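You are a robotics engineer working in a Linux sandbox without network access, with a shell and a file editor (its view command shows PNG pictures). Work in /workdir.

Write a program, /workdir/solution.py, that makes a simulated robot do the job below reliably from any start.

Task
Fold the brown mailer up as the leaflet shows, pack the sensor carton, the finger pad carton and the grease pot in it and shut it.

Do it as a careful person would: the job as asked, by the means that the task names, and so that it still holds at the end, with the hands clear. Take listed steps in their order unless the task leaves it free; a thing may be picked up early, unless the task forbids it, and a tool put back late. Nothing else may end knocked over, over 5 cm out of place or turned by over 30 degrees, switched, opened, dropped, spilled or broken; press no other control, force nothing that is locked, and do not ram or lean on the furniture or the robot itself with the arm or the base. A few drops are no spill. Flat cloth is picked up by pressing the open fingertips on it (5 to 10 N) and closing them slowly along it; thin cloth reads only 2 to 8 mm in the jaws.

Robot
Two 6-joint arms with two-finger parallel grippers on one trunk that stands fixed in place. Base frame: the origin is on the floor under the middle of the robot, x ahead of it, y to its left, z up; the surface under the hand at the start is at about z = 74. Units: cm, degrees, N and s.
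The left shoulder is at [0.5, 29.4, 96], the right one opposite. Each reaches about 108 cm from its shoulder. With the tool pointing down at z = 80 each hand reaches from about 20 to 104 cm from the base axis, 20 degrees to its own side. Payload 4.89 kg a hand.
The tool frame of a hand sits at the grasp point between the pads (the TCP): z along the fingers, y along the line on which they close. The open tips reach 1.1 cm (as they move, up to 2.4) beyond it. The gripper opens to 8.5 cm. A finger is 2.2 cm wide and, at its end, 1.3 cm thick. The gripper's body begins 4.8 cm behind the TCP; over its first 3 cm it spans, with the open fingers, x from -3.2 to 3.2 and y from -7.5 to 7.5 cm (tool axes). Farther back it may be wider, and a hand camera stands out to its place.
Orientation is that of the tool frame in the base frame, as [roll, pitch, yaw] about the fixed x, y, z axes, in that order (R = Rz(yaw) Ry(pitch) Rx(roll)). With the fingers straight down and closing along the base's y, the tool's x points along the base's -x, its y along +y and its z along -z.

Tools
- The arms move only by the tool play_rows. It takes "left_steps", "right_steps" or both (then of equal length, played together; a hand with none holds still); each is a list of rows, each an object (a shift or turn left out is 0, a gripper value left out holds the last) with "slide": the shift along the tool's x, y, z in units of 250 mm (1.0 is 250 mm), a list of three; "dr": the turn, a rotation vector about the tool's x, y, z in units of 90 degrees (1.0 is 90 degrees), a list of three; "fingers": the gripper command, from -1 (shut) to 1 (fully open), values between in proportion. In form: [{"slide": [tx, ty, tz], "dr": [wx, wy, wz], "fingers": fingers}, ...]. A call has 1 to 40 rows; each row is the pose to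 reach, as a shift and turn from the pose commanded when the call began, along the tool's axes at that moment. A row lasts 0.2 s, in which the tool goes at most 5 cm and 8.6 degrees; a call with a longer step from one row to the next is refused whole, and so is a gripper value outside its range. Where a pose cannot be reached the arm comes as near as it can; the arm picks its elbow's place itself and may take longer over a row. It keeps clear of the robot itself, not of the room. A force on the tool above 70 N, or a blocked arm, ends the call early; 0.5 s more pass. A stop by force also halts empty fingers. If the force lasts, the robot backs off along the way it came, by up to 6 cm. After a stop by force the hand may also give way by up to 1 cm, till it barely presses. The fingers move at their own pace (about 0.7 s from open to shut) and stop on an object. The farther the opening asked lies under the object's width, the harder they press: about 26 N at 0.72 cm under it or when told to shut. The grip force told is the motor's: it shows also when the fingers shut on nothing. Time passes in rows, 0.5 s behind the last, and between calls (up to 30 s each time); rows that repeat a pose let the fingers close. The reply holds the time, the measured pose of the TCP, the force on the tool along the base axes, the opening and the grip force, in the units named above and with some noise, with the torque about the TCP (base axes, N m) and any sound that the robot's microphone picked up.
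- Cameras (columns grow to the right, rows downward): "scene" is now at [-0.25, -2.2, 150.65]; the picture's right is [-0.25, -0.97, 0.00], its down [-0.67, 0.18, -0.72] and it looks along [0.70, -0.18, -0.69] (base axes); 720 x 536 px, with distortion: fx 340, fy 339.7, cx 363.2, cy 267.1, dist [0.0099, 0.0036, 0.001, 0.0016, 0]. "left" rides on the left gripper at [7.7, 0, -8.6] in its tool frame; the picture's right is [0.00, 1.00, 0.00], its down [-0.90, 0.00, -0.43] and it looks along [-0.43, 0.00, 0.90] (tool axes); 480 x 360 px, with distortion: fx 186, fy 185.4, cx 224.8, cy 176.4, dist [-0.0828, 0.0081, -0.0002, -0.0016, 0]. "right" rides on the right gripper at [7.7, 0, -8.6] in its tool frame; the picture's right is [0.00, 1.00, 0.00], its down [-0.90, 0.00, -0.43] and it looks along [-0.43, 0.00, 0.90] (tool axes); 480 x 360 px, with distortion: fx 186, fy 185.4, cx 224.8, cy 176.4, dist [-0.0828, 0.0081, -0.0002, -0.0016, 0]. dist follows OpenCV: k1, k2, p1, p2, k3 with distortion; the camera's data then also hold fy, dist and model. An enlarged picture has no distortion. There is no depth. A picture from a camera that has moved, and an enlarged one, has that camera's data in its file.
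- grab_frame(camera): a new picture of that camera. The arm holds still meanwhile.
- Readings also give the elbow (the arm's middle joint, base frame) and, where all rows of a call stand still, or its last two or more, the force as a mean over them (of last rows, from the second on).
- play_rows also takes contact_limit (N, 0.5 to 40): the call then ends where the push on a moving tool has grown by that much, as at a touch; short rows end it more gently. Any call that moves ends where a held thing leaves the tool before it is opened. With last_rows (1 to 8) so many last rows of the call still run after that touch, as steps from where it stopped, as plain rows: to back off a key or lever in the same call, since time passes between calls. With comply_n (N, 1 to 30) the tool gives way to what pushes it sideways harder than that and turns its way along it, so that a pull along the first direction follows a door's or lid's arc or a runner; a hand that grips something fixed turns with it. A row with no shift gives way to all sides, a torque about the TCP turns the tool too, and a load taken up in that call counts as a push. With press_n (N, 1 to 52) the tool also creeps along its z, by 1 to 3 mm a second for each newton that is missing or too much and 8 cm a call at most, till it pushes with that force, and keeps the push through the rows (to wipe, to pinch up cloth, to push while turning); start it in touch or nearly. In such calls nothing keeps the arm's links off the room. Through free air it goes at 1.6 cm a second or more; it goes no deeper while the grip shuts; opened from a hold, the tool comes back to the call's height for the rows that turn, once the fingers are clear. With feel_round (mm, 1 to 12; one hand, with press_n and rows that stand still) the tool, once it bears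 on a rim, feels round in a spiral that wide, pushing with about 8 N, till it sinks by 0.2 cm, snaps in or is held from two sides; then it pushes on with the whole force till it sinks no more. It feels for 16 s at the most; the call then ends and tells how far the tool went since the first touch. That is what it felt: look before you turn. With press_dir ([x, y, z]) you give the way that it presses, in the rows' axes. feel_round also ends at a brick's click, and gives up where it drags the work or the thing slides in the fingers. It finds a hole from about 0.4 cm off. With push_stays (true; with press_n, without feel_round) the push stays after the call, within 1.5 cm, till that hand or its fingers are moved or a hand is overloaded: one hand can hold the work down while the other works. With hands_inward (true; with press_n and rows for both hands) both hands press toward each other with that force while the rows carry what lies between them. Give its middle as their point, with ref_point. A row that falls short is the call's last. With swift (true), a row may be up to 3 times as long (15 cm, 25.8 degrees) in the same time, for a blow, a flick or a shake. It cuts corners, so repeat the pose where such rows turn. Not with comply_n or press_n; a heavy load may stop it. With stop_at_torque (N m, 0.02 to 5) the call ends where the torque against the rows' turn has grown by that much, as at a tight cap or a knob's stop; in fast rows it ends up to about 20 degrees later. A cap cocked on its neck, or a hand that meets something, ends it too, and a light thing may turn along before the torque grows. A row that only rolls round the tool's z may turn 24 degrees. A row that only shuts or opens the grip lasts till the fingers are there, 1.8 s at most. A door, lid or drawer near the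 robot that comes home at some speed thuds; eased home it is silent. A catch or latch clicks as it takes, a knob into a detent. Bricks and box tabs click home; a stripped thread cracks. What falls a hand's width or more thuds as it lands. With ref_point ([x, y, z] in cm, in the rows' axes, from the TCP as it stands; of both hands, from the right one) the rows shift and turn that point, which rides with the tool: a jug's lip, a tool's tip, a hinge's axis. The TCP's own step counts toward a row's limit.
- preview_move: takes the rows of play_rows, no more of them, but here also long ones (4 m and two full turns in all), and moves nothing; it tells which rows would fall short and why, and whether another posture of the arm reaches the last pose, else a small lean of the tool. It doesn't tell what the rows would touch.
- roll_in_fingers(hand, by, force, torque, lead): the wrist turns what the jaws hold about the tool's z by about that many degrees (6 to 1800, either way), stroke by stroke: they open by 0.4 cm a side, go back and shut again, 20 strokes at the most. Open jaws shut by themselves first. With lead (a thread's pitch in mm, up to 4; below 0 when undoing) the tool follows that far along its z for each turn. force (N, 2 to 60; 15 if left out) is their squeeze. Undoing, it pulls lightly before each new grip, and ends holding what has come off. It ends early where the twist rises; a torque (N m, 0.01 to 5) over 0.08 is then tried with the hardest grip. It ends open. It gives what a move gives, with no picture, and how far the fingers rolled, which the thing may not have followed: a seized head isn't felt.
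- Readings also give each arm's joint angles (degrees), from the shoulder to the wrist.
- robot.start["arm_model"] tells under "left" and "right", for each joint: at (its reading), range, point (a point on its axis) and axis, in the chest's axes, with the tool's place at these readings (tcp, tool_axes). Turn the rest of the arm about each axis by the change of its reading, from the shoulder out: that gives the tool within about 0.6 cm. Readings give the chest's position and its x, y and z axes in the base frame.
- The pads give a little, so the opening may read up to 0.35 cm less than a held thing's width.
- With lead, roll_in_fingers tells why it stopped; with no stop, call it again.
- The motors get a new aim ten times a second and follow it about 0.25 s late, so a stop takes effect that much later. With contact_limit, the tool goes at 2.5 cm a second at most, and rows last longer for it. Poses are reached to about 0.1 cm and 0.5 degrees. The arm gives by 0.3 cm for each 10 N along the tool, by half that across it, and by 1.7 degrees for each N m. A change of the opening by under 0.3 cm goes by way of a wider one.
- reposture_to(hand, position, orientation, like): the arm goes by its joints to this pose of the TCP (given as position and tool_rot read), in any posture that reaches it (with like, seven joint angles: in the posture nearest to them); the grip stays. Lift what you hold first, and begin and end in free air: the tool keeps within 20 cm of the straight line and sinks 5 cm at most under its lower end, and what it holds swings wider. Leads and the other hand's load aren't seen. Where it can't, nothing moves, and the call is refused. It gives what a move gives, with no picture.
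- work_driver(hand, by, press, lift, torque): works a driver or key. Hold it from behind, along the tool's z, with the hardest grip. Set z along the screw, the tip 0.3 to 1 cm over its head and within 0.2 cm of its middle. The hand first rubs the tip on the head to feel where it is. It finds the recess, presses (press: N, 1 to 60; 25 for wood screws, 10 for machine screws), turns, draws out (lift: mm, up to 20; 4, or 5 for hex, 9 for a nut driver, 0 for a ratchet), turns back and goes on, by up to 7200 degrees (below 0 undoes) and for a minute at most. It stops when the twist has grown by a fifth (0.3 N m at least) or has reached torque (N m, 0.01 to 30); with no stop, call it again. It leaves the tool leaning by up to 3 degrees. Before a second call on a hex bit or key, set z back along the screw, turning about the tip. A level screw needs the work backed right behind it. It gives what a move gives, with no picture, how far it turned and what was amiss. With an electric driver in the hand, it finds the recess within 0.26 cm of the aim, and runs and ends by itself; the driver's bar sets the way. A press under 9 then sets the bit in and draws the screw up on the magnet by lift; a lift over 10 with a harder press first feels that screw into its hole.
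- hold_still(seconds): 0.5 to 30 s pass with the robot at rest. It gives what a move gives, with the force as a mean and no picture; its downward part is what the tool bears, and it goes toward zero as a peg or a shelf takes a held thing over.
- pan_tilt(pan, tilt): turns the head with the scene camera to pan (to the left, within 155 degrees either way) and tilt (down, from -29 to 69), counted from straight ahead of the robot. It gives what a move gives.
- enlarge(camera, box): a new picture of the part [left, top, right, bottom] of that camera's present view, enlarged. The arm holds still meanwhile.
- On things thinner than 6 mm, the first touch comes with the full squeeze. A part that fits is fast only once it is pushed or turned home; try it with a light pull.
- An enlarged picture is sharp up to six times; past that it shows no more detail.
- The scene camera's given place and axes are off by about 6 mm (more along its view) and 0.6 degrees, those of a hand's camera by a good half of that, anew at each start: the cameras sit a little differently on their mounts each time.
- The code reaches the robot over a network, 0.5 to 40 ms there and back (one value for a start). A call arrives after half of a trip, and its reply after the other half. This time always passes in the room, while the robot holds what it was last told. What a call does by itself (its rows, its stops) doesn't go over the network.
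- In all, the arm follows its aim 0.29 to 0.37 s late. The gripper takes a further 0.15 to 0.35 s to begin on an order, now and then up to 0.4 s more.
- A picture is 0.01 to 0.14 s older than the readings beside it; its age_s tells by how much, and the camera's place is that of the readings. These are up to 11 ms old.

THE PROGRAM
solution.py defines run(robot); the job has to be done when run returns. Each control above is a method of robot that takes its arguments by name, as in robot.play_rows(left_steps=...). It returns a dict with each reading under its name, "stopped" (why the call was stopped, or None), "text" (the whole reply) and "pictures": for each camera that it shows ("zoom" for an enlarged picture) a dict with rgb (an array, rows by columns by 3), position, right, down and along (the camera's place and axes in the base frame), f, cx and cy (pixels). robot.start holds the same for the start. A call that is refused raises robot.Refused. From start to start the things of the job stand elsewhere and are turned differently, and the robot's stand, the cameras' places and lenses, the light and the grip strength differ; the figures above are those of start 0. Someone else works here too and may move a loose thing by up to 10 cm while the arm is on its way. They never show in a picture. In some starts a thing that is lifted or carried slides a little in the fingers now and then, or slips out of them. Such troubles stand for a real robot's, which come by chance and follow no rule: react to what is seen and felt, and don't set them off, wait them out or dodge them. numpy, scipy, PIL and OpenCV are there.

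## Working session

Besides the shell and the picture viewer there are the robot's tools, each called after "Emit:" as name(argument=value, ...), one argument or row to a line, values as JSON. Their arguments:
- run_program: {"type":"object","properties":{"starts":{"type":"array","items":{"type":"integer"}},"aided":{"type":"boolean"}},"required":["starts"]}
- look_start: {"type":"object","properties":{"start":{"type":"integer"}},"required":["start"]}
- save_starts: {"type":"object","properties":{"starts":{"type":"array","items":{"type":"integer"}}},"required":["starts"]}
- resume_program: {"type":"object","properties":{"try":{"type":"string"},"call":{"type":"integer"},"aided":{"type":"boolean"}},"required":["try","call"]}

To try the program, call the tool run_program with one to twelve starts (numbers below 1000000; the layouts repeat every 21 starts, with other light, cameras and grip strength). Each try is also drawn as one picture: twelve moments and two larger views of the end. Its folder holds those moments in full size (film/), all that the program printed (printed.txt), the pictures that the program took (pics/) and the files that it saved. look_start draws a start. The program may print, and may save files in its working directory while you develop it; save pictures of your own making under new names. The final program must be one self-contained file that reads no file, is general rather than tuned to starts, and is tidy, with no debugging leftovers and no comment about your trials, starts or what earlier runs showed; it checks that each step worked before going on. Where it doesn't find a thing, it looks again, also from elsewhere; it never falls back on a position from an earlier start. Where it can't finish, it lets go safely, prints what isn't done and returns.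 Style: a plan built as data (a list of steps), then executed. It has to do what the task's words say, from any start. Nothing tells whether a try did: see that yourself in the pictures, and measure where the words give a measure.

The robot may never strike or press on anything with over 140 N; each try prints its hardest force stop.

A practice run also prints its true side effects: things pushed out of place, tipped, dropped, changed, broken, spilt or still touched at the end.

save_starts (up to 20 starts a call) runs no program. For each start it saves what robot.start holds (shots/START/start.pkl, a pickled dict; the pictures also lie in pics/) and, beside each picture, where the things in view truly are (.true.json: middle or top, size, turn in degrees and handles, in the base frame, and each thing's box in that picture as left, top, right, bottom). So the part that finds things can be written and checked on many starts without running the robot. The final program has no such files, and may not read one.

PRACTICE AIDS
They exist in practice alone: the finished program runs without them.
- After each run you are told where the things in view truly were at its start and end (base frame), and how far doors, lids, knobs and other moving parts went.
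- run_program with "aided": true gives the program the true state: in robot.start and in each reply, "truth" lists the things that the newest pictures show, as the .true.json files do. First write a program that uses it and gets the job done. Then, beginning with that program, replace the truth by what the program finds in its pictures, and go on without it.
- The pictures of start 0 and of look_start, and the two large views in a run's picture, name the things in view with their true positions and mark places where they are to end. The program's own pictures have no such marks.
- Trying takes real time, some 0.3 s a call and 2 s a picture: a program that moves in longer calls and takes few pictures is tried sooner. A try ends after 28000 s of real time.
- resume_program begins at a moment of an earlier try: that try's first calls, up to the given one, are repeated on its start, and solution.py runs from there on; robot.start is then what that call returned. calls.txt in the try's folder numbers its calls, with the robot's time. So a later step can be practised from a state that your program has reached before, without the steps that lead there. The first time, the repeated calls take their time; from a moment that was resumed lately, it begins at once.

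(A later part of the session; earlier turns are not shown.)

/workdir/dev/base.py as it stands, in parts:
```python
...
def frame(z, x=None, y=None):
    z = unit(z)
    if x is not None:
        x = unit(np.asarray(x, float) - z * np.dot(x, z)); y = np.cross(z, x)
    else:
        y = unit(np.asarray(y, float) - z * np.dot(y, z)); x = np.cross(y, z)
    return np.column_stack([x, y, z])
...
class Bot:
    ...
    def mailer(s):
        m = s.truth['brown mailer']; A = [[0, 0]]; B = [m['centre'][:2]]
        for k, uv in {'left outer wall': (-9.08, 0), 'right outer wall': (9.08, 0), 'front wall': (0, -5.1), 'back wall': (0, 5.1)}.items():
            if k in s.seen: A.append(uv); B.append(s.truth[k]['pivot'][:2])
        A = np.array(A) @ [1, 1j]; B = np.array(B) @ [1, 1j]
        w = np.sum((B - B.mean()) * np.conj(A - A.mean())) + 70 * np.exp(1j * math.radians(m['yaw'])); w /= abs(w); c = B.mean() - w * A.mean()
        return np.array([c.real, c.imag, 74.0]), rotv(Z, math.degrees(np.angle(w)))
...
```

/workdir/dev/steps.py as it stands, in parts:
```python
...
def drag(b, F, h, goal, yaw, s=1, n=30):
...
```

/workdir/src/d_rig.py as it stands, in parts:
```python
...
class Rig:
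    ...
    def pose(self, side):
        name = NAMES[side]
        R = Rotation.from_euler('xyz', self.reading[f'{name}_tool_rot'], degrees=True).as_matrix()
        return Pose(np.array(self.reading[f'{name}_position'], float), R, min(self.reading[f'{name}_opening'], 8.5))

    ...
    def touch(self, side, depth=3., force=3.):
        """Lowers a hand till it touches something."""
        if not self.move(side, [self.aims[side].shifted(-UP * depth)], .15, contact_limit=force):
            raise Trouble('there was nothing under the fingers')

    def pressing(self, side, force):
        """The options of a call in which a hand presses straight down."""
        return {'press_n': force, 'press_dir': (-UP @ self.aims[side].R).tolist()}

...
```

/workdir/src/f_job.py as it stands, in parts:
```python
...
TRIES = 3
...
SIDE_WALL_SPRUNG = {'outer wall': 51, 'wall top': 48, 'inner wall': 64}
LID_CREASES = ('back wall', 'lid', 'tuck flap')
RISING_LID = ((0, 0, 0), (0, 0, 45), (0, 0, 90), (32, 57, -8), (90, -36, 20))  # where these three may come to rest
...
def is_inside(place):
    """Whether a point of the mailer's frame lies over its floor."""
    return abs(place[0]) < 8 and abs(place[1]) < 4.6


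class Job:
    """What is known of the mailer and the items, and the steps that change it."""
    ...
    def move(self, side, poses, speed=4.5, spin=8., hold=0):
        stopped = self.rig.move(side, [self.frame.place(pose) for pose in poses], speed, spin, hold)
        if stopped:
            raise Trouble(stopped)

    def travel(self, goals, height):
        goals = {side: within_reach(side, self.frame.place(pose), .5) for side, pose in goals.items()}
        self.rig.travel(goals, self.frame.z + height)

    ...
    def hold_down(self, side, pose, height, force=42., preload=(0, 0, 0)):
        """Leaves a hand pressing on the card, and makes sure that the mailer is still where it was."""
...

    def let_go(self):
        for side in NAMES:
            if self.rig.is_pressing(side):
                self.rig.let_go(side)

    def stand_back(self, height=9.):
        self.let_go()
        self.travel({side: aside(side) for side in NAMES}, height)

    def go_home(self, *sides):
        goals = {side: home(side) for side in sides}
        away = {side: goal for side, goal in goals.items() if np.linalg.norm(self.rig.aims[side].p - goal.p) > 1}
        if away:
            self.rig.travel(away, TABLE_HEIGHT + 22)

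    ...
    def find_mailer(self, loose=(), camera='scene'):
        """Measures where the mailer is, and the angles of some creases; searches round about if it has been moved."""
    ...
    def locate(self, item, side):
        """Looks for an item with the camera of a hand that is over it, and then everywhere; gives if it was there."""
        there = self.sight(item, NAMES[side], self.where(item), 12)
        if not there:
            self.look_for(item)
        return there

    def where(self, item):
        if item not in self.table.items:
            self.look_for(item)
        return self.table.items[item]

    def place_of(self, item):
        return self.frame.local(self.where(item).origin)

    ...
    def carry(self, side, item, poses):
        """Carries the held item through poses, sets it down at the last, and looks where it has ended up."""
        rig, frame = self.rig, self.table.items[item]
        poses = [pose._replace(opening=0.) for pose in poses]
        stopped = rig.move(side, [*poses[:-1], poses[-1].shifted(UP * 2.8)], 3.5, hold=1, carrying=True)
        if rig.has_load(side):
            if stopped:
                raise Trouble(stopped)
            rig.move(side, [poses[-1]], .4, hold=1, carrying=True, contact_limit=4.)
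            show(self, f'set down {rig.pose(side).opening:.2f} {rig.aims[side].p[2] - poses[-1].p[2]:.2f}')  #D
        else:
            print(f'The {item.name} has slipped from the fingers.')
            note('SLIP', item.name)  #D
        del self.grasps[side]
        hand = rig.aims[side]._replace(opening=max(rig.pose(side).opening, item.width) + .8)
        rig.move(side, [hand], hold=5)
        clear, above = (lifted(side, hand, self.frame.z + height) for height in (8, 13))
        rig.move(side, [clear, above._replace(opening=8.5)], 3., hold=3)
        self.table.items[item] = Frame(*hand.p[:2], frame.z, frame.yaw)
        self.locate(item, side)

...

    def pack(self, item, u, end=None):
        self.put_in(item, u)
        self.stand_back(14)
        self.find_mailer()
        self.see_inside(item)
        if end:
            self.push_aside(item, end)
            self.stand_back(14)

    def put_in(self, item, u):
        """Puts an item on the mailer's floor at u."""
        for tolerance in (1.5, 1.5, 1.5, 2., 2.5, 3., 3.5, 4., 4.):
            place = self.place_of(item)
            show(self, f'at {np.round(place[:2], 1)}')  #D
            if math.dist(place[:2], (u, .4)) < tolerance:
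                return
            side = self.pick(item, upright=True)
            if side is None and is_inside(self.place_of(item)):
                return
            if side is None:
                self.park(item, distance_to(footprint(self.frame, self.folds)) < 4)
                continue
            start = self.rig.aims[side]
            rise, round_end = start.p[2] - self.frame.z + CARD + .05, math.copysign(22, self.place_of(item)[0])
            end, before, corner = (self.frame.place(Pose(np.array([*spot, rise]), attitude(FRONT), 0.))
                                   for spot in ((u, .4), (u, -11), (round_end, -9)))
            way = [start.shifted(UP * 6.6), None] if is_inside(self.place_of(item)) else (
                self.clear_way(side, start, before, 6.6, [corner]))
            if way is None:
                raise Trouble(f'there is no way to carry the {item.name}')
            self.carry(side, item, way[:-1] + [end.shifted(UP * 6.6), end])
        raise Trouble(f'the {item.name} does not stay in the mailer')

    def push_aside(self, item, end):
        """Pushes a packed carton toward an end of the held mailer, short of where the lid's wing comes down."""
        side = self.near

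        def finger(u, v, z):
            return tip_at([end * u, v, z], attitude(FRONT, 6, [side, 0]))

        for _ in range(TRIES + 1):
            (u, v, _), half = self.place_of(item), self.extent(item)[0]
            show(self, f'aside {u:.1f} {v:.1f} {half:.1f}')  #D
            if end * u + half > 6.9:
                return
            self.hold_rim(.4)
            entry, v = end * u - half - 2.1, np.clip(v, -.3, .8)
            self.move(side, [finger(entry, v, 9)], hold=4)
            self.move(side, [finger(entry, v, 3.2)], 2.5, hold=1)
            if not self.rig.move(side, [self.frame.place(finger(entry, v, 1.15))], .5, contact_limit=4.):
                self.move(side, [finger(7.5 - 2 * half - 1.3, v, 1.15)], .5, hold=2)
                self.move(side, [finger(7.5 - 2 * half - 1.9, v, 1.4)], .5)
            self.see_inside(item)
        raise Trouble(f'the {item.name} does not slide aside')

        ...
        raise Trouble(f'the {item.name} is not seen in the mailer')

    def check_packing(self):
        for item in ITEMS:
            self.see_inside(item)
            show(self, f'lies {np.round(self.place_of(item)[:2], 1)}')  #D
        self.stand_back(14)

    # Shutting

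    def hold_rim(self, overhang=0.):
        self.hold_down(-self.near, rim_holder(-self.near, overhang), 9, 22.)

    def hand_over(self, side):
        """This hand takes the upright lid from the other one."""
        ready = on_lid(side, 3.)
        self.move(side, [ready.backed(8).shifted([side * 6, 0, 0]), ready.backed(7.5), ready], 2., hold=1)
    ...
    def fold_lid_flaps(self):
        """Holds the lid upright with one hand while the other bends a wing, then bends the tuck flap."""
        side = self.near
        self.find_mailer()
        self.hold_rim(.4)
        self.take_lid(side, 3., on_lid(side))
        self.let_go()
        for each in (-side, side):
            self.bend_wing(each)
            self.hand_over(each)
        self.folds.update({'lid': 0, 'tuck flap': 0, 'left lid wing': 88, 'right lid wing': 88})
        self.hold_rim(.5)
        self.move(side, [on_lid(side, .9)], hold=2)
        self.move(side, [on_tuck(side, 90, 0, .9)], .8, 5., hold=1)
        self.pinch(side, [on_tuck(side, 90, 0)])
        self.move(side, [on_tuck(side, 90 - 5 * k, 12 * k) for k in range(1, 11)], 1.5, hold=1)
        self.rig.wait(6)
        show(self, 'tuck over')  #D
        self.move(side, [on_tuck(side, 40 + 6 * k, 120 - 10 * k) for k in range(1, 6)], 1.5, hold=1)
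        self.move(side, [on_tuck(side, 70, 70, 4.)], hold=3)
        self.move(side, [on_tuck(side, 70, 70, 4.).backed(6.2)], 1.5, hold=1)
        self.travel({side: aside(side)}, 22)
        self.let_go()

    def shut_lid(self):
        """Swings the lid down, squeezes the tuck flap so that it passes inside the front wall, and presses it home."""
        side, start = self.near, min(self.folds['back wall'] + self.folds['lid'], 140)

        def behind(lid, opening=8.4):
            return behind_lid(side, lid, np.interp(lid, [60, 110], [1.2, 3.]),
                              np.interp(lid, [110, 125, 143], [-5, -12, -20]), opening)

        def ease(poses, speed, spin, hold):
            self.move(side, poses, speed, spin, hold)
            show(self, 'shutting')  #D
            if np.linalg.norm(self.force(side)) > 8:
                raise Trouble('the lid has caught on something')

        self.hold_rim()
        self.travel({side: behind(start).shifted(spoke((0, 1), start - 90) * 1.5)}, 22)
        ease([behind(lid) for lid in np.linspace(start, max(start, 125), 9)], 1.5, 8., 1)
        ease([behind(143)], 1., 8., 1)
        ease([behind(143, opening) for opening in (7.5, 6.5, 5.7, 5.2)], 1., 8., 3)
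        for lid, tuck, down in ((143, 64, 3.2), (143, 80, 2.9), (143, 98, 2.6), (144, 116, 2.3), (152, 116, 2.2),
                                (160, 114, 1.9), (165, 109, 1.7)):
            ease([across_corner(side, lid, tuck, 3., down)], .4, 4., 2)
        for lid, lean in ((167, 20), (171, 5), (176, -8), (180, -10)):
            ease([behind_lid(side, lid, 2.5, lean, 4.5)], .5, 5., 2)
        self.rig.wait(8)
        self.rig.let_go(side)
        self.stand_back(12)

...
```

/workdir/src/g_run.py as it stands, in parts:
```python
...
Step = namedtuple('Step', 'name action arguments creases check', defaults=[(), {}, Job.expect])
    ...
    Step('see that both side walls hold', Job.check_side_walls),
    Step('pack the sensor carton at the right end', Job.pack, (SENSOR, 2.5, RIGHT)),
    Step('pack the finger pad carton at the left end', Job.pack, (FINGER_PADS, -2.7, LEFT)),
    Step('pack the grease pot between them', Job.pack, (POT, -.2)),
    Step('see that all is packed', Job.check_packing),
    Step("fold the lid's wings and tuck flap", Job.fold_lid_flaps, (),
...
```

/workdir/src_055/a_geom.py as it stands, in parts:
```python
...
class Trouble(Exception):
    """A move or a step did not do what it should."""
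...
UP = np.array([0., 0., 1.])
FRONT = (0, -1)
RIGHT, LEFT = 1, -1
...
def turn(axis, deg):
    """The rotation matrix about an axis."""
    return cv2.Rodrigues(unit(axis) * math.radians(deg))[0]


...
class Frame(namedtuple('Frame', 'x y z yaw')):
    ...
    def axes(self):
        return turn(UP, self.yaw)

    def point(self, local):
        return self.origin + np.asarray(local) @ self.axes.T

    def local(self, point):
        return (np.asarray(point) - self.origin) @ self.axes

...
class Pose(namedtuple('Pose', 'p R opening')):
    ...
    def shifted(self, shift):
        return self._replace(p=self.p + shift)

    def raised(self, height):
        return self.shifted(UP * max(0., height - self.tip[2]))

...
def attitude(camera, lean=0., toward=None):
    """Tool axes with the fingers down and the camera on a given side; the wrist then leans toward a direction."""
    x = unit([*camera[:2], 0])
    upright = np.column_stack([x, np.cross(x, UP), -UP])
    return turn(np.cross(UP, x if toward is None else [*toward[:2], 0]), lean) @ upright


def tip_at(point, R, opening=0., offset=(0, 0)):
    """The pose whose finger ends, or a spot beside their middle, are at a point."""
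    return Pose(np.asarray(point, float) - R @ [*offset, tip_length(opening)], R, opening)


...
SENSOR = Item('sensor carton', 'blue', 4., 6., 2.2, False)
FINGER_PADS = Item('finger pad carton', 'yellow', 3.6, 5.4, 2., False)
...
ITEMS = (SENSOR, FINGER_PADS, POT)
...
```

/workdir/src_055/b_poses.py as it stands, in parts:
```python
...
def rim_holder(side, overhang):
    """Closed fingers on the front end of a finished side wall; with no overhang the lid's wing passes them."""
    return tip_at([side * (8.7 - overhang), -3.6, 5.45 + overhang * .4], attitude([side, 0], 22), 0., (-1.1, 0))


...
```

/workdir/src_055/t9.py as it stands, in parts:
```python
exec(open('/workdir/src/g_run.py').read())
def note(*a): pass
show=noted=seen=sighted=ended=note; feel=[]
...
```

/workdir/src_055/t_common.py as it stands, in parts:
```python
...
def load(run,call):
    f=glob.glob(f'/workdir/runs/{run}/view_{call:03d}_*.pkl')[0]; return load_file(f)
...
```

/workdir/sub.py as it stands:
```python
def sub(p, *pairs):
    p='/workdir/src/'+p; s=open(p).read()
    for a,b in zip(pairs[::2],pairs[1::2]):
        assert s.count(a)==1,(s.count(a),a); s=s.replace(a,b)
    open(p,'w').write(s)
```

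```bash
cd /workdir; ./sec 057_start242 17 99 130 | cut -c1-3000; echo; ./sec 057_start255 15 17 130;  ./sec 057_start255 18 99 130 | cut -c1-1500
```

```text
353 found 1.00 e[-0.06 0.19 -0.1]|357 held 1.00 0.28 rF[-1 -2 21]|360 pinched lF[-0 2 2] lo0.19|361 upright BW=92 L=-2 TF=-0|362 opened TF=4|364 pinched rF[0 0 21] lF[1 -0 0] lo0.20|369 wing over rF[1 -1 0] RLW=148|372 pinched rF[-1 3 -0] lF[1 -3 1] ro0.21 lo0.20 RLW=88 TF=1|378 wing over rF[0 -0 -0] lF[-1 -0 1] LLW=153|381 pinched rF[-1 3 1] lF[1 -2 1] ro0.21 lo0.22 LLW=91|387 held 0.95 0.29 rF[-2 -1 22]|390 pinched lF[2 0 5] lo0.23|392 tuck over rF[0 -1 23] lF[-1 2 4] BW=85 L=-45 TF=120|398 found 1.00 -17 65 90 89 rF[-1 1 -0] lF[0 0 -0] BW=90 L=-22 TF=63 e[-0.03 0.15 0.2]| ex lid -15 7.2/5.7| ex tuck flap 75 3.2/0.1| ex left lid wing 90 2.2/2.1| ex right lid wing 95 0.7/0.4|402 held 0.88 0.16 rF[-1 -2 22]|404 shutting L=32|405 shutting rF[0 1 21] L=50|406 shutting|407 shutting TF=68|408 shutting TF=83|409 shutting TF=104|410 shutting TF=120|411 shutting lF[-0 -1 2] L=60|412 shutting L=68|413 shutting lF[-0 1 4] L=72 TF=116|414 shutting rF[2 0 22] lF[-2 3 7] TF=100 e[-0.22 -0.16 2.1]|415 shutting lF[-4 2 18]|TROUBLE the lid has caught on something ['shut_lid:1904', 'ease:1893']|415 failed|420 found 0.52 rF[-0 0 0] lF[-1 0 0] L=62 e[-0.04 0.12 0.3]| lid -169/0.61 -44/0.65 -12/0.64 115/0.64 276/1.00 276/1.00|421 found 1.00 91 90 90 e[-0.05 0.13 0.2]|426 held 0.98 0.11 rF[-1 1 22]|428 shutting rF[0 -1 23]|429 shutting|430 shutting L=50 TF=64|431 shutting TF=68|432 shutting TF=81|433 shutting TF=98|434 shutting lF[-2 -2 2] TF=116|435 shutting lF[-1 1 1] L=59|#436 stop: row 5 (left hand): the held thing left the tool; the commanded p|437 shutting lF[-2 -2 2] L=68|438 shutting L=72 TF=112|439 shutting lF[-3 3 6] TF=99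 e[-0.17 -0.06 1.2]|440 shutting rF[2 1 20] lF[-2 3 17]|TROUBLE the lid has caught on something ['shut_lid:1904', 'ease:1893']|440 failed|444 found 1.00 rF[0 -0 -0] lF[-1 -0 -0] L=62 e[-0.06 0.08 -0.0]| lid -164/0.61 -39/0.66 -9/0.64 77/0.63 277/1.00 277/1.00|445 found 1.00 91 60 64 e[-0.06 0.08 -0.0]|450 held 1.00 0.10 rF[-1 -0 21]|452 shutting|453 shutting|454 shutting|455 shutting|456 shutting|457 shutting rF[0 1 19] L=58 TF=92|458 shutting lF[0 -3 2] BW=87 L=63 TF=106|459 shutting L=69 TF=100|460 shutting L=74 TF=96|461 shutting lF[-2 1 8]|TROUBLE the lid has caught on something ['shut_lid:1902', 'ease:1893']|461 failed|465 found 1.00 rF[-0 0 -0] lF[-0 1 -0] L=67 e[-0.02 -0.07 -0.1]| lid -153/0.62 -20/0.67 27/0.56 94/0.64 284/1.00 284/1.00|466 found 1.00 87 64 64 e[-0.05 0.09 -0.1]|471 held 1.00 0.12 rF[-2 -1 23]|473 shutting L=53 TF=65|474 shutting rF[1 -1 22]|475 shutting|476 shutting|477 shutting TF=82|478 shutting L=56 TF=98|479 shutting lF[1 -2 2] TF=116|480 shutting lF[-0 -0 0] L=64 TF=113|#481 stop: row 5 (left hand): the held thing left the tool; the commanded p|482 shutting L=71 TF=109|483 shutting L=75 TF=104|484 shutting lF[-0 2 6] TF=98 e[-0.16 -0.02 1.1]|485 shutting lF[-3 2 16]|TROUBLE the lid has caught on something ['shut_lid:1904', 'ease:1893']|485 failed|488 end rF[1 0 -1] lF[-1 -1 -1] BW=90 L=45 TF=65|

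357 at [36.9 7.7] lF[-0 -0 -0]|#360 sight g right 0.79 (61.0 -56.8 -23.0) e[0.19 -0.20 0]|363 gripped 2.40|365 set down 2.40 0.00 g(-0.1 0.2 2.1 -89)|#368 sight g right 0.78 (62.0 -19.0 0.0) e[0.40 0.20 0]|368 at [-0.5 0.6] s(6.1 0.5 1.3 1)|370 found 0.81 e[0.06 0.14 -0.3]|#372 sight g right 0.76 (61.9 -19.2 -44.5) e[0.25 -0.02 0]|#373 sight s right 0.91 (60.7 -25.5 77.3) e[0.16 0.02 -1]|373 lies [6.1 0.7]|#374 sight f right 0.90 (63.0 -13.8 77.5) e[0.05 0.27 -1]|374 lies [-5.8 0.5]|#375 sight g right 0.77 (61.8 -19.3 -26.1) e[0.18 -0.07 0]|375 lies [-0.2 0.5]|
426 held 0.87 0.16 lF[0 -1 23]|428 shutting lF[0 -1 21] L=32|429 shutting L=50|430 shutting|431 shutting TF=70|432 shutting TF=83|433 shutting rF[-2 -1 1] TF=99|434 shutting TF=117|435 shutting L=59|#436 stop: row 5 (right hand): the held thing left the tool; the commanded |437 shutting L=66|438 shutting L=72 TF=114|439 shutting rF[1 3 4] TF=99 e[0.07 -0.22 -2.4]|440 shutting rF[5 1 14]|TROUBLE the lid has caught on something ['shut_lid:1904', 'ease:1893']|440 failed|444 found 0.62 rF[1 -1 0] lF[0 -0 -1] BW=92 L=62 e[-0.06 -0.01 -0.0]| lid -147/0.60 -113/0.64 -105/0.63 164/0.67 294/1.00 294/1.00|445 found 1.00 93 51 64 e[-0.04 0.00 -0.0]|451 held 1.00 0.15 lF[1 -1 22]|453 shutting|454 shutting|455 shutting L=49 TF=63|456 shutting|457 shutting TF=81|458 shutting TF=97|459 shutting TF=115|460 shutting rF[-0 -3 3] L=58|461 shutting L=66 TF=112|462 shutting rF[1 1 2] L=72 TF=107|463 shutting rF[2 4 4] TF=99 e[0.07 -0.15 -1.2]|464 shutting rF[2 2 13]|TROUBLE the lid has caught on something ['shut_lid:1904', 'ease:1893']|464 failed|468 found 0.98 rF[-1 0 0] lF[-0 1 -0] L=43 TF=63 e[-0.02 0.01 -0.1]| lid -189/0.54 -157/0.63 -148/0.59 51/0.64 253/0.99 253/0.99|469 found 0.98 92 45 64 e[-0.02 0.03 -0.1]|474 held 1.00 0.10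 lF[2 -1 21]|476 shutting|477 shutting L=50|478 shutting lF[-1 -1 22]|479 shutting TF=68|480 shutting TF=83|481 shutting TF=101|482 shutting rF[0 -2 1] TF=119|483 shutting L=58|484 shutting L=67|485 shutting rF[3 -2 3] L=72 TF=116|486 shutting rF[1 4 6] FW=85 TF=99 e[
```

```bash
cd /workdir; ./sec 057_start242 5 6 130 | cut -c1-900; echo; ./sec 057_start259 11 12 130 | cut -c1-900; echo; ./sec 057_start242 13 17 100 | cut -c1-1500
```

```text
100 held 0.97 0.18 rF[-1 3 43] BW=91 L=-37 RBE=-42|#102 stop: row 5 (left hand): the force on the tool passed its limit at 70 |TROUBLE stopped in row 5 (left hand): the force on the tool passed its limit at 70 N (the readings are from after the stop); the c|102 failed rF[-1 -1 5]|106 found 1.00 rF[-0 -0 1] TF=21 e[-0.01 -0.02 0.2]|107 found 1.00 0 e[-0.02 -0.02 0.2]|114 held 0.97 0.21 rF[-0 -0 41]| feel 0.04/1 -0.00/0 -0.01/3| bite 10.9|120 42 -0.01 7.1 lF[-1 -7 3] FW=41|123 50 lF[-0 -2 -2] FW=49|125 over lF[2 -2 4] FW=158 LFE=-59 RFE=-59|129 found 1.00 93 rF[-0 -1 -0] lF[-1 -0 0] LFE=-32 RFE=-32 e[-0.02 0.05 0.2]| ex front wall 95 5.3/4.0|

231 held 0.96 0.13 lF[-1 -1 23]|233 V ROW=88 RWT=67|238 astride rF[-5 -0 0] RIW=64 RWT=99|#239 stop: row 2 (left hand): the force on the tool passed its limit at 70 |TROUBLE stopped in row 2 (left hand): the force on the tool passed its limit at 70 N (the readings are from after the stop); the c|239 failed rF[1 -0 4] lF[0 1 1] RIW=74 RWT=92 e[-0.04 0.30 0.0]|244 found 0.66 rF[1 0 0] RFE=88 RIW=37 ROW=51 RWT=58 TF=21 e[-0.29 -0.01 0.4]|245 found 0.79 55 e[-0.29 -0.01 0.3]|250 held 0.97 0.15 lF[-0 -2 21]|252 V ROW=80|257 astride rF[-3 1 0] lF[0 1 21] RIW=71 ROW=89 RWT=94|258 shut o0.66 rF[-6 -1 -9] lF[3 0 22] RIW=106 RWT=74 e[-0.07 -0.08 -0.4]|259 down o0.66 rF[-3 -4 8]|261 open rF[1 -0 -0] RIW=99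 RWT=80| !! heard: click|263 top rF[-0 -3 14] RIW=91 RWT=89|267 found 0.86 92 rF[-0 -1 -1] lF[-1 -0 0] e[-0.31 -0.04 0.6]| ex right outer wall 100 3.8/1.2|

277 at [-48.2 22.6]|#280 sight s left 0.90 (54.8 79.1 -1.9) e[0.02 -0.19 0]|283 gripped 4.03|285 set down 4.03 0.13 s(2.4 0.3 1.3 0)|#288 sight s left 0.89 (46.4 24.5 106.0) e[-0.04 -0.03 -0]|288 at [2.8 0.3] e[0.36 0.04 0.6]|290 found 1.00 e[-0.07 0.18 -0.1]|#292 sight s left 0.91 (46.4 24.4 105.5) e[0.00 -0.08 -0]|292 aside 2.4 0.5 2.0|296 held 1.00 0.29 rF[-0 -0 21]|#303 sight s left 0.92 (47.3 21.4 106.1) e[-0.01 -0.19 0]|303 aside 5.6 0.5 2.0 rF[1 -2 23] s(5.4 0.4 1.3 0)|305 at [-48.8 11.9] rF[-0 -1 1]|#308 sight f left 0.95 (44.1 76.2 7.1) e[-0.01 -0.25 0]|311 gripped 3.61|313 set down 3.61 0.54 f(-2.6 0.4 1.3 0)|#316 sight f left 0.90 (45.0 29.5 105.5) e[-0.08 -0.05 -0]|316 at [-2.9 0.6] e[-0.32 0.23 -0.0]|318 found 1.00 e[-0.06 0.21 0.1]|#320 sight f left 0.90 (45.0 29.5 105.4) e[-0.09 -0.05 -1]|320 aside -2.7 0.5 1.8|324 held 1.00 0.31 rF[1 -1 21]|#331 sight f left 0.83 (44.2 32.4 106.4) e[-0.20 0.03 0]|331 aside -5.6 0.5 1.8 f(-5.5 0.5 1.2 0)|333 at [22.5 27.4] rF[0 0 0]|#336 sight g left 0.96 (77.7 12.2 2.2) e[-0.15 0.04 0]|339 gripped 3.97|341 set down 3.88 0.77 g(-0.0 0.0 1.4 -78)|#344 sight g left 0.93 (45.3 27.0 2.1) e[-0.05 -0.01 0]|344 at [-0.1 0.1] s(6.4 0.4 1.3 1)|346 found 1.00 e[-0.06 0.19 -0.1]|#348 sight g left 0.92 (45.3 27.0 -0.2) e[-0.07 -0.01 0]|#349 sight s left 0.92 (47.5 20.8 105.7) e[0.01 -0.13 -0]|349 lies [6.5 0.6]|#350 sight f left 0.89 (44.2 32.5 105.3) e[-0.16 0.06 0]|350 lies [-5.7 0.5]|#351 sight g left 0.92 (45.3 27.0 -0.1) e[-0.06 -0.01
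```

```bash
cd /workdir; for r in runs/05[5-7]_*; do n=$(basename $r); echo -n "$n "; ./sec $n 13 15 200 | grep -oE ' [sf]\([^)]*\)' | tr -d '\n' | sed -E 's/ 1\.[234] / /g' | awk '{print}' | tr -d '\n'; echo -n ' || '; ./sec $n 15 17 200 | grep -oE '(set down [0-9. ]+|gripped [0-9.]+| [sfg]\([^)]*\)|found [0-9.]+ e\[[^]]*\])' | tail -7 | sed -E 's/found [0-9.]+ //; s/set down/sd/; s/gripped/gr/' | tr '\n' ' '; echo; done | cut -c1-230
```

```text
055_start211  || 
055_start220  s(2.4 0.3 -0) s(5.4 0.3 1.5 0) f(-2.8 0.5 -0) f(-2.5 0.6 2) f(-5.5 0.6 0) || gr 3.95 sd 3.95   g(-0.3 0.2 1.4 80)  s(5.9 0.2 1.3 -0)  f(-6.1 0.7 1.2 -1) e[0.06 0.19 -0.1] 
055_start222  s(2.4 0.5 0) s(5.0 0.6 0) f(-2.8 0.2 -0) f(-5.6 0.1 0) || gr 4.00 sd 4.00 0.00   s(5.7 0.7 1.3 1)  f(-6.0 0.3 1.2 1) e[-0.03 0.22 -0.1] 
055_start223  s(2.7 0.7 -0) s(2.3 0.7 -0) s(5.4 0.8 1) f(-2.5 0.5 0) f(-5.2 0.5 1) || gr 3.94 sd 3.90 0.00   s(5.9 0.8 1.3 0)  f(-5.9 0.5 1.2 0) e[-0.25 -0.08 -0.3] 
055_start225  s(2.7 0.5 -0) s(5.5 0.5 0) f(-2.5 0.2 0) f(-5.5 0.1 1) || gr 3.94 sd 3.94 0.00   f(-5.9 0.2 1.2 0) e[-0.03 0.25 0.1] 
055_start226  s(2.4 0.2 -0) s(5.5 0.3 -0) f(-2.7 0.3 -0) f(-5.4 0.3 -0) || gr 3.97 sd 3.97 0.00   f(-5.8 0.3 1.2 1) e[0.04 0.38 -0.3] 
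055_start227  s(2.4 0.6 0) s(5.3 0.5 0) f(-2.5 0.5 0) f(-5.6 0.6 -2) || gr 3.92 sd 3.92 0.00   s(5.8 0.5 1.3 1) e[-0.07 0.17 -0.1] 
055_start228  s(2.4 0.3 -0) s(5.6 0.4 -0) f(-2.6 0.7 0) f(-5.5 0.6 0) || gr 2.40 gr 2.38 gr 2.40 gr 2.42 gr 2.36 gr 2.40 gr 2.40 
055_start229  s(2.7 0.3 0) s(5.5 0.3 0) f(-2.9 0.1 1) f(-2.5 0.2 0) f(-5.4 0.1 0) || gr 3.96 sd 3.96 0.00   f(-5.7 0.1 1.2 0) e[0.02 0.33 -0.0] 
055_start230  s(2.7 0.7 1) s(5.5 0.8 -0) f(-2.8 0.2 -1) f(-5.5 0.1 1) || gr 3.95 sd 3.95 0.00   f(-5.8 0.0 1.2 -0) e[-0.02 0.16 -0.3] 
055_start232  s(2.7 0.4 0) s(5.4 0.4 0) f(-2.6 0.6 -0) f(-5.5 0.5 0) || gr 3.94 sd 3.94 0.00   s(5.8 0.4 1.3 0)  f(-6.0 0.5 1.2 0) e[0.02 0.39 -0.1] 
055_start239  s(2.7 0.8 0) s(5.6 0.8 0) f(-2.5 0.2 0) f(-5.3 0.2 1) || gr 3.95 sd 3.95 0.00   f(-5.8 0.2 1.2 0) e[-0.11 0.07 -0.1] 
056_start240  s(2.6 0.8 -0) s(5.3 0.7 1) f(-2.8 0.3 0) f(-5.7 0.3 1) || gr 2.38 sd 2.38 0.00   f(-6.1 0.2 1.2 0) e[0.13 0.30 -0.4] 
056_start241  s(2.2 0.2 1) s(5.4 0.2 -2) f(-2.7 -0.1 1) f(-5.6 -0.1 0) || gr 2.39 sd 2.39 0.00  e[0.05 0.31 -0.0] 
056_start243  s(2.6 -0.7 2.2 -66) s(3.2 -0.7 2.3 -5) s(4.4 -0.8 2.2 -7) f(-2.6 0.4 1) f(-5.7 0.5 -1) || gr 2.39 sd 2.39 0.00   s(4.8 -0.7 2.2 52)  g(-0.3 -0.6 2.2 87) e[0.05 0.29 0.2] 
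056_start244  s(2.6 0.5 1) s(5.5 0.3 -2) f(-2.6 0.4 0) f(-5.4 0.4 0) || gr 2.40 sd 2.40 0.00   f(-5.8 0.4 1.2 0) e[-0.02 0.12 0.1] 
056_start246  s(2.6 0.5 -1) s(2.2 0.5 -0) s(5.6 0.7 1) f(-2.6 0.4 1) f(-5.2 0.5 -0) || gr 2.39 sd 2.39 0.00   f(-5.8 0.4 1.2 -0) e[-0.07 0.30 -0.5] 
056_start247  s(2.5 0.5 -0) s(5.7 0.5 0) f(-2.5 0.8 -0) f(-5.2 0.7 -0) || gr 2.43 sd 2.41 0.00   s(6.0 0.6 1.3 -0) e[-0.25 0.15 -0.5] 
056_start249  s(2.8 0.3 0) s(5.5 0.4 0) f(-2.5 0.4 1) f(-5.4 0.4 0) || gr 2.41 sd 2.41 0.00   s(6.2 0.3 1.3 -0) e[-0.14 0.20 -0.3] 
056_start250  s(2.5 0.3 -1) s(5.6 0.3 -0) f(-2.7 0.4 -0) f(-5.3 0.5 -0) || gr 2.40 sd 2.40 0.00   f(-6.0 0.4 1.2 -0) e[-0.10 0.22 -0.3] 
057_start242  s(2.4 0.3 0) s(5.4 0.4 0) f(-2.6 0.4 0) f(-5.5 0.5 0) || gr 3.97 sd 3.88 0.77   s(6.4 0.4 1.3 1) e[-0.06 0.19 -0.1] 
057_start245  s(2.6 0.3 -1) s(5.3 0.5 -0) f(-2.9 0.5 0) f(-5.6 0.5 -0) || gr 3.91 sd 3.91   g(-0.2 0.3 1.4 -80)  s(6.0 0.5 1.3 0) e[-0.03 0.26 0.1] 
057_start248  s(2.5 0.4 -0) s(5.2 0.3 -0) f(-2.6 0.4 -0) f(-5.6 0.4 -1) || gr 3.98 sd 3.98 0.09   s(5.8 0.3 1.3 0) e[-0.08 0.15 -0.1] 
057_start251  s(2.7 0.8 -0) s(5.3 0.9 0) f(-3.0 0.3 0) f(-2.6 0.3 2) f(-5.6 0.3 1) || gr 3.93 sd 3.93 0.00  e[0.09 0.34 -0.4] 
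057_start252  s(2.5 0.7 -0) s(5.3 0.7 1) f(-2.6 0.5 1) f(-5.5 0.4 0) || gr 3.96 sd 3.96 0.00   f(-5.9 0.4 1.2 0) e[0.08 0.24 -0.3] 
057_start253  s(2.6 0.5 -0) s(5.4 0.6 0) f(-2.6 0.2 1) f(-5.4 -0.0 -0) || gr 3.95 sd 3.95 0.00   s(6.1 0.7 1.3 1)  f(-5.9 -0.0 1.2 -0) e[-0.08 0.34 -0.0] 
057_start254  s(2.5 0.1 -1) s(5.3 0.1 -0) f(-2.7 0.1 -0) f(-5.6 0.1 0) || gr 3.97 sd 3.97 0.00   s(6.0 0.0 1.3 0)  f(-6.0 0.1 1.2 0) e[-0.01 0.21 0.4] 
057_start255  s(2.6 0.4 0) s(5.4 0.5 -0) f(-3.0 0.3 -0) f(-2.5 0.4 -0) f(-5.6 0.3 1) || gr 2.40 sd 2.40 0.00   s(6.1 0.5 1.3 1) e[0.06 0.14 -0.3] 
057_start256  s(2.7 0.7 -0) s(5.6 0.8 1.5 1) f(-2.8 0.6 0) f(-5.4 0.5 0) || gr 3.90 sd 3.90 0.00   s(6.0 0.8 1.3 1) e[-0.12 0.15 -0.6] 
057_start257  s(2.6 0.4 -2) s(5.7 0.3 0) f(-2.4 0.6 -0) f(-5.0 0.5 -0) || gr 0.01 gr 3.98 sd 3.98 0.00   f(-5.5 0.5 1.2 0) e[-0.29 0.05 -0.3] 
057_start258  s(2.4 0.5 -1) s(5.4 0.6 -0) f(-2.8 0.2 1) f(-5.5 0.2 1) || gr 3.97 sd 3.97 0.00   f(-6.0 0.2 1.2 -0) e[0.15 0.25 -0.2] 
057_start259  s(2.7 0.5 -1) s(5.6 0.6 0) f(-2.4 0.6 0) f(-5.0 0.5 0) || gr 3.98 sd 3.98 0.00   f(-5.7 0.5 1.2 1) e[-0.28 0.06 0.1] 
```

```bash
cd /workdir; cat > src/t33.py <<'EOF'
for run in ('055_start228','057_start242','057_start257'):
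  o=[]
  for f in sorted(glob.glob(f'/workdir/runs/{run}/view_*.pkl')):
    d=pickle.load(open(f,'rb')); b=d['balls']; i=np.flatnonzero(b[:,3]==1.2)
    o+= [round(np.linalg.norm(b[i[k]][:3]-b[i[k+1]][:3])-1,2) for k in (0,2)]
  print(run,sorted(set(x for x in o if .1<x<8.4)))
EOF
./ot t33.py; grep -rn "opening" exp/*.py dev/*.py 2>/dev/null | head -5
```

```text
055_start228 [np.float64(3.0), np.float64(3.01), np.float64(6.52), np.float64(6.56), np.float64(6.57), np.float64(6.58), np.float64(6.59), np.float64(6.6), np.float64(6.61), np.float64(6.62), np.float64(6.63), np.float64(6.64), np.float64(6.65), np.float64(6.66), np.float64(7.58), np.float64(7.67), np.float64(8.21), np.float64(8.23), np.float64(8.28)]
057_start242 [np.float64(0.22), np.float64(3.01), np.float64(3.02), np.float64(7.73), np.float64(7.82), np.float64(8.18), np.float64(8.2), np.float64(8.24), np.float64(8.26)]
057_start257 [np.float64(0.18), np.float64(3.0), np.float64(6.66), np.float64(7.48), np.float64(7.56), np.float64(8.27)]
dev/base.py:24:def tip_len(opening):
dev/base.py:26:    return math.sqrt(5.715 ** 2 - (opening / 2 - .6) ** 2) - 3.283
dev/base.py:33:            s.cmd[h] = s.pose(h); s.open[h] = min(8.5, s.last[h + '_opening'])
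dev/base.py:44:        """paths: hand -> list of (p, R, opening), one per row"""
dev/base.py:119:        p, R = b.pose(h); o = b.last[h + '_opening']
```

```bash
cd /workdir; cp -r src src_057; python3 - <<'EOF'
from sub import sub
s=open('/workdir/src/f_job.py').read()
a=s.index("    def pack(self, item, u, end=None):"); b=s.index("    def put_in(self")
s=s[:a]+'''    def pack(self, item, u, end=None):
        """Puts an item in at u and, to make room for the fingers that bring the next, drags it on to an end."""
        self.put_in(item, u)
        self.stand_back(14)
        self.find_mailer()
        if end is None:
            self.see_inside(item, self.near)
        else:
            self.drag(item, (end, .4))

'''+s[b:]
a=s.index("    def push_aside(self"); b=s.index("    # Shutting")
s=s[:a]+'''    def drag(self, item, goal):
        """Drags a packed item to a place under the fingertips of that end's hand; the other one holds the mailer."""
        rig, side = self.rig, RIGHT if goal[0] > 0 else LEFT
        for force in (7., 7., 10., 14., None):
            self.see_inside(item, side)
            place = self.place_of(item)[:2]
            show(self, f'drag {np.round(place, 1)} to {np.round(goal, 1)}')  #D
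            if math.dist(place, goal) < .5:
                break
            if force is None:
                raise Trouble(f'the {item.name} does not slide')
            self.hold_rim(-side, .4)
            over = tip_at([place[0] - side * 1.1, place[1], 4.9], attitude(FRONT))
            self.move(side, [over.raised(9)], hold=4)
            self.move(side, [over], 2.5, hold=1)
            rig.touch(side, 3.6)
            show(self, f'touched {self.frame.local(rig.pose(side).tip)[2]:.2f}')  #D
            options = rig.pressing(side, force)
            rig.move(side, [rig.aims[side]], hold=3, **options)
            rig.move(side, [rig.aims[side].shifted(self.frame.axes[:, :2] @ (goal - place))], .4, hold=3, **options)
            show(self, 'dragged')  #D
            rig.let_go(side)
        self.stand_back(14)

    def see_inside(self, item, side):
        """Makes sure, with the camera of a hand over the mailer, that an item lies in it."""
        lookout = tip_at([side * 2, 1, 13], attitude(FRONT), 8.5)
        for _ in range(TRIES):
            if np.linalg.norm(self.rig.aims[side].p - self.frame.point(lookout.p)) > .5:
                self.travel({side: lookout}, 13)
            there = self.locate(item, side)
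            if not is_inside(self.place_of(item)):
                break
            if there:
                return
            self.go_home(-side)
        raise Trouble(f'the {item.name} is not seen in the mailer')

    def gather(self):
        """Sees that all items lie in the mailer, and draws them clear of where the lid's flaps come down."""
        for item in ITEMS:
            self.see_inside(item, self.near)
            show(self, f'lies {np.round(self.place_of(item)[:2], 1)}')  #D
        self.stand_back(14)
        for item in ITEMS:
            askew = 0. if item.round else self.where(item).yaw - self.frame.yaw
            half = abs(turn(UP, askew)[:2, :2]) @ (item.width / 2, item.length / 2)
            place = self.place_of(item)[:2]
            goal = np.clip(place, CLEAR_OF_FLAPS[0] + half, CLEAR_OF_FLAPS[1] - half)
            if math.dist(place, goal) > .5:
                self.drag(item, goal)

'''+s[b:]
open('/workdir/src/f_job.py','w').write(s)
sub('f_job.py', '''    def hold_rim(self, overhang=0.):
        self.hold_down(-self.near, rim_holder(-self.near, overhang), 9, 22.)

''', '', '''    def let_go(self):
''', '''    def hold_rim(self, side, overhang=0.):
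        self.hold_down(side, rim_holder(side, overhang), 9, 22.)

    def let_go(self):
''', '''        self.hold_rim(.4)
        self.take_lid''', '''        self.hold_rim(-side, .4)
        self.take_lid''', 'self.hold_rim(.5)', 'self.hold_rim(-side, .5)', '''        self.hold_rim()
        self.travel({side: behind''', '''        self.hold_rim(-side)
        self.travel({side: behind''', '''        self.hold_rim()
        ready''', '''        self.hold_rim(-side)
        ready''', '''LID_CREASES = (''', '''CLEAR_OF_FLAPS = np.array([(-7.1, -3.2), (7.1, 5.1)])  # the corners of the floor that the lid's flaps do not sweep
LID_CREASES = (''', 'item.width) + .8)', 'item.width) + .6)')
sub('g_run.py', '(SENSOR, 2.5, RIGHT)', '(SENSOR, 2.4, 6.1)', '(FINGER_PADS, -2.7, LEFT)', '(FINGER_PADS, -2.4, -6.3)', "Step('see that all is packed', Job.check_packing)", "Step('draw the items together', Job.gather)")
EOF
cat src/t9.py
```

```text
exec(open('/workdir/src/g_run.py').read())
def note(*a): pass
show=noted=seen=sighted=ended=note; feel=[]
def unsafe(rig, paths):
    poses = dict(rig.aims); g = 99
    for k in range(max(map(len, paths.values()))):
        poses.update({side: path[k] for side, path in paths.items() if k < len(path)}); g = min(g, gap(*(arm_balls(s, p) for s, p in poses.items())))
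    print('  UNSAFE gap', round(g, 1), [(s, round(min(posture(s, p).spare for p in v), 1), round(max(abs(posture(s, p).roll) for p in v))) for s, v in paths.items()])
class Fake:
    class Refused(Exception): pass
    def __init__(me,s):
        me.start=pickle.load(open(f'/workdir/shots/{s}/start.pkl','rb')); me.r=dict(me.start,text='',stopped=None); me.held=None; me.n=0
    def play_rows(me,**k):
        me.r=dict(me.r,stopped=None,text='click'); me.n+=1
        for sd,h in NAMES.items():
            rows=k.get(h+'_steps')
            if not rows: continue
            assert len(rows)<=40
            P=read_pose(me.r,sd); a=np.zeros(3); Q=Rotation.identity()
            for row in rows:
                q=Rotation.from_rotvec(np.array(row['dr'])*np.pi/2)
                assert np.linalg.norm(np.array(row['slide'])-a)*25<=5.001,'long'; assert (Q.inv()*q).magnitude()<=np.radians(8.601)
                a=np.array(row['slide']); Q=q
                if 'fingers' in row: me.r[h+'_opening']=(row['fingers']+1)*4.25
            if k.get('contact_limit')==3.: a=a*.4; me.r['stopped']='touch'
            p=P.p+P.R@(a*25); me.r[h+'_position']=p.tolist(); me.r[h+'_tool_rot']=(Rotation.from_matrix(P.R)*Q).as_euler('xyz',degrees=True).tolist()
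            me.r[h+'_wrist_force']=[0,0,k.get('press_n',0)]
            o=me.r[h+'_opening']
            if me.held and me.held[0]==sd:
                _,it,loc,dy=me.held; N=read_pose(me.r,sd)
                if o>it.width+.3: me.held=None
                else: me.r[h+'_opening']=it.width
                me.items[it]=Frame(*(N.p+N.R@loc)[:2],74.,heading(N.R[:,1])+dy)
            elif o<.1 and P.opening>4:
                for it,f in me.items.items():
                    if math.dist(f[:2],p[:2])<3.5 and p[2]<78: me.held=(sd,it,P.R.T@(f.origin-p),f.yaw-heading(P.R[:,1])); me.r[h+'_opening']=it.width
        return me.r
    def hold_still(me,**k): return me.r
class J(Job):
    def find_mailer(self,*a,**k): pass
    def expect(self,a): self.folds.update(a)
    def calibrate(self):
        self.travel({-self.near: aside(-self.near).shifted([-self.near * 12, 0, 6])}, 20); self.travel({self.near: tip_at([self.near*2,6,22],attitude((self.near,0)))},14); self.stand_back()
    def pinch(self,side,poses,speed=4.5,hold=3): self.move(side,poses,speed,hold=hold)
    def force(self,side): return np.array([side*5.,0,5]) if self.step.startswith('raise and') else np.array([0,5.*(1 if 'back' in self.step else -1),0])
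    def sight(self,item,*a):
        f=self.rig.robot.items[item]
        if getattr(self,'pushing',0):
            self.k=getattr(self,'k',0)+1
            f=self.rig.robot.items[item]=Frame(*self.frame.point([5.5*(1 if item is SENSOR else -1),.4,0]),self.frame.yaw)
        self.table.items[item]=f; return True
    def push_aside(self,*a): self.pushing=1; Job.push_aside(self,*a); self.pushing=0
    def picture(self,c): pass
    def find_blank(self,s): pass
    def has_sprung(self,s): return False
    def park(self,item,taken):
        a=self.table.items[item]; r=Job.park(self,item,taken); print(f' park{self.idx}:{item.name[0]}{math.dist(a[:2],self.table.items[item][:2]):.0f}',end=''); return r
fit_mailer=lambda v,f,folds,**k:(f,folds,1.)
Rig.grab=lambda self,c:None
card_map=card_cover=lambda *a:0
crease_evidence=lambda *a:a[-1]
import traceback
for s in [int(a) for a in sys.argv[1:]] or STARTS[:21]:
    V=start_views(s); T=truth(s); m=T['brown mailer']; F=Frame(*m['centre'][:2],74.,m['yaw']); t0=time.time()
    items={it:Frame(*T[it.name]['centre'][:2],74.,T[it.name]['yaw']) for it in ITEMS}
    fake=Fake(s); fake.items=dict(items); job=J(fake); job.go_home(*NAMES); job.frame=F; job.near=near_side(F); job.table=Table(map_table(V,F),items); job.goal=choose_work_frame(job.table,F)
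    print(s,end='')
    for job.idx,step in list(enumerate(PLAN))[1:]:
        job.step=step.name
        try: getattr(job,step.action.__name__)(*step.arguments); getattr(job,step.check.__name__)(step.creases)
        except Trouble as t: print('  TROUBLE',step.name,t,[f.name for f in traceback.extract_tb(t.__traceback__)][1:]); break
    print(' calls',fake.n,f'{time.time()-t0:.0f}s',flush=True)
```

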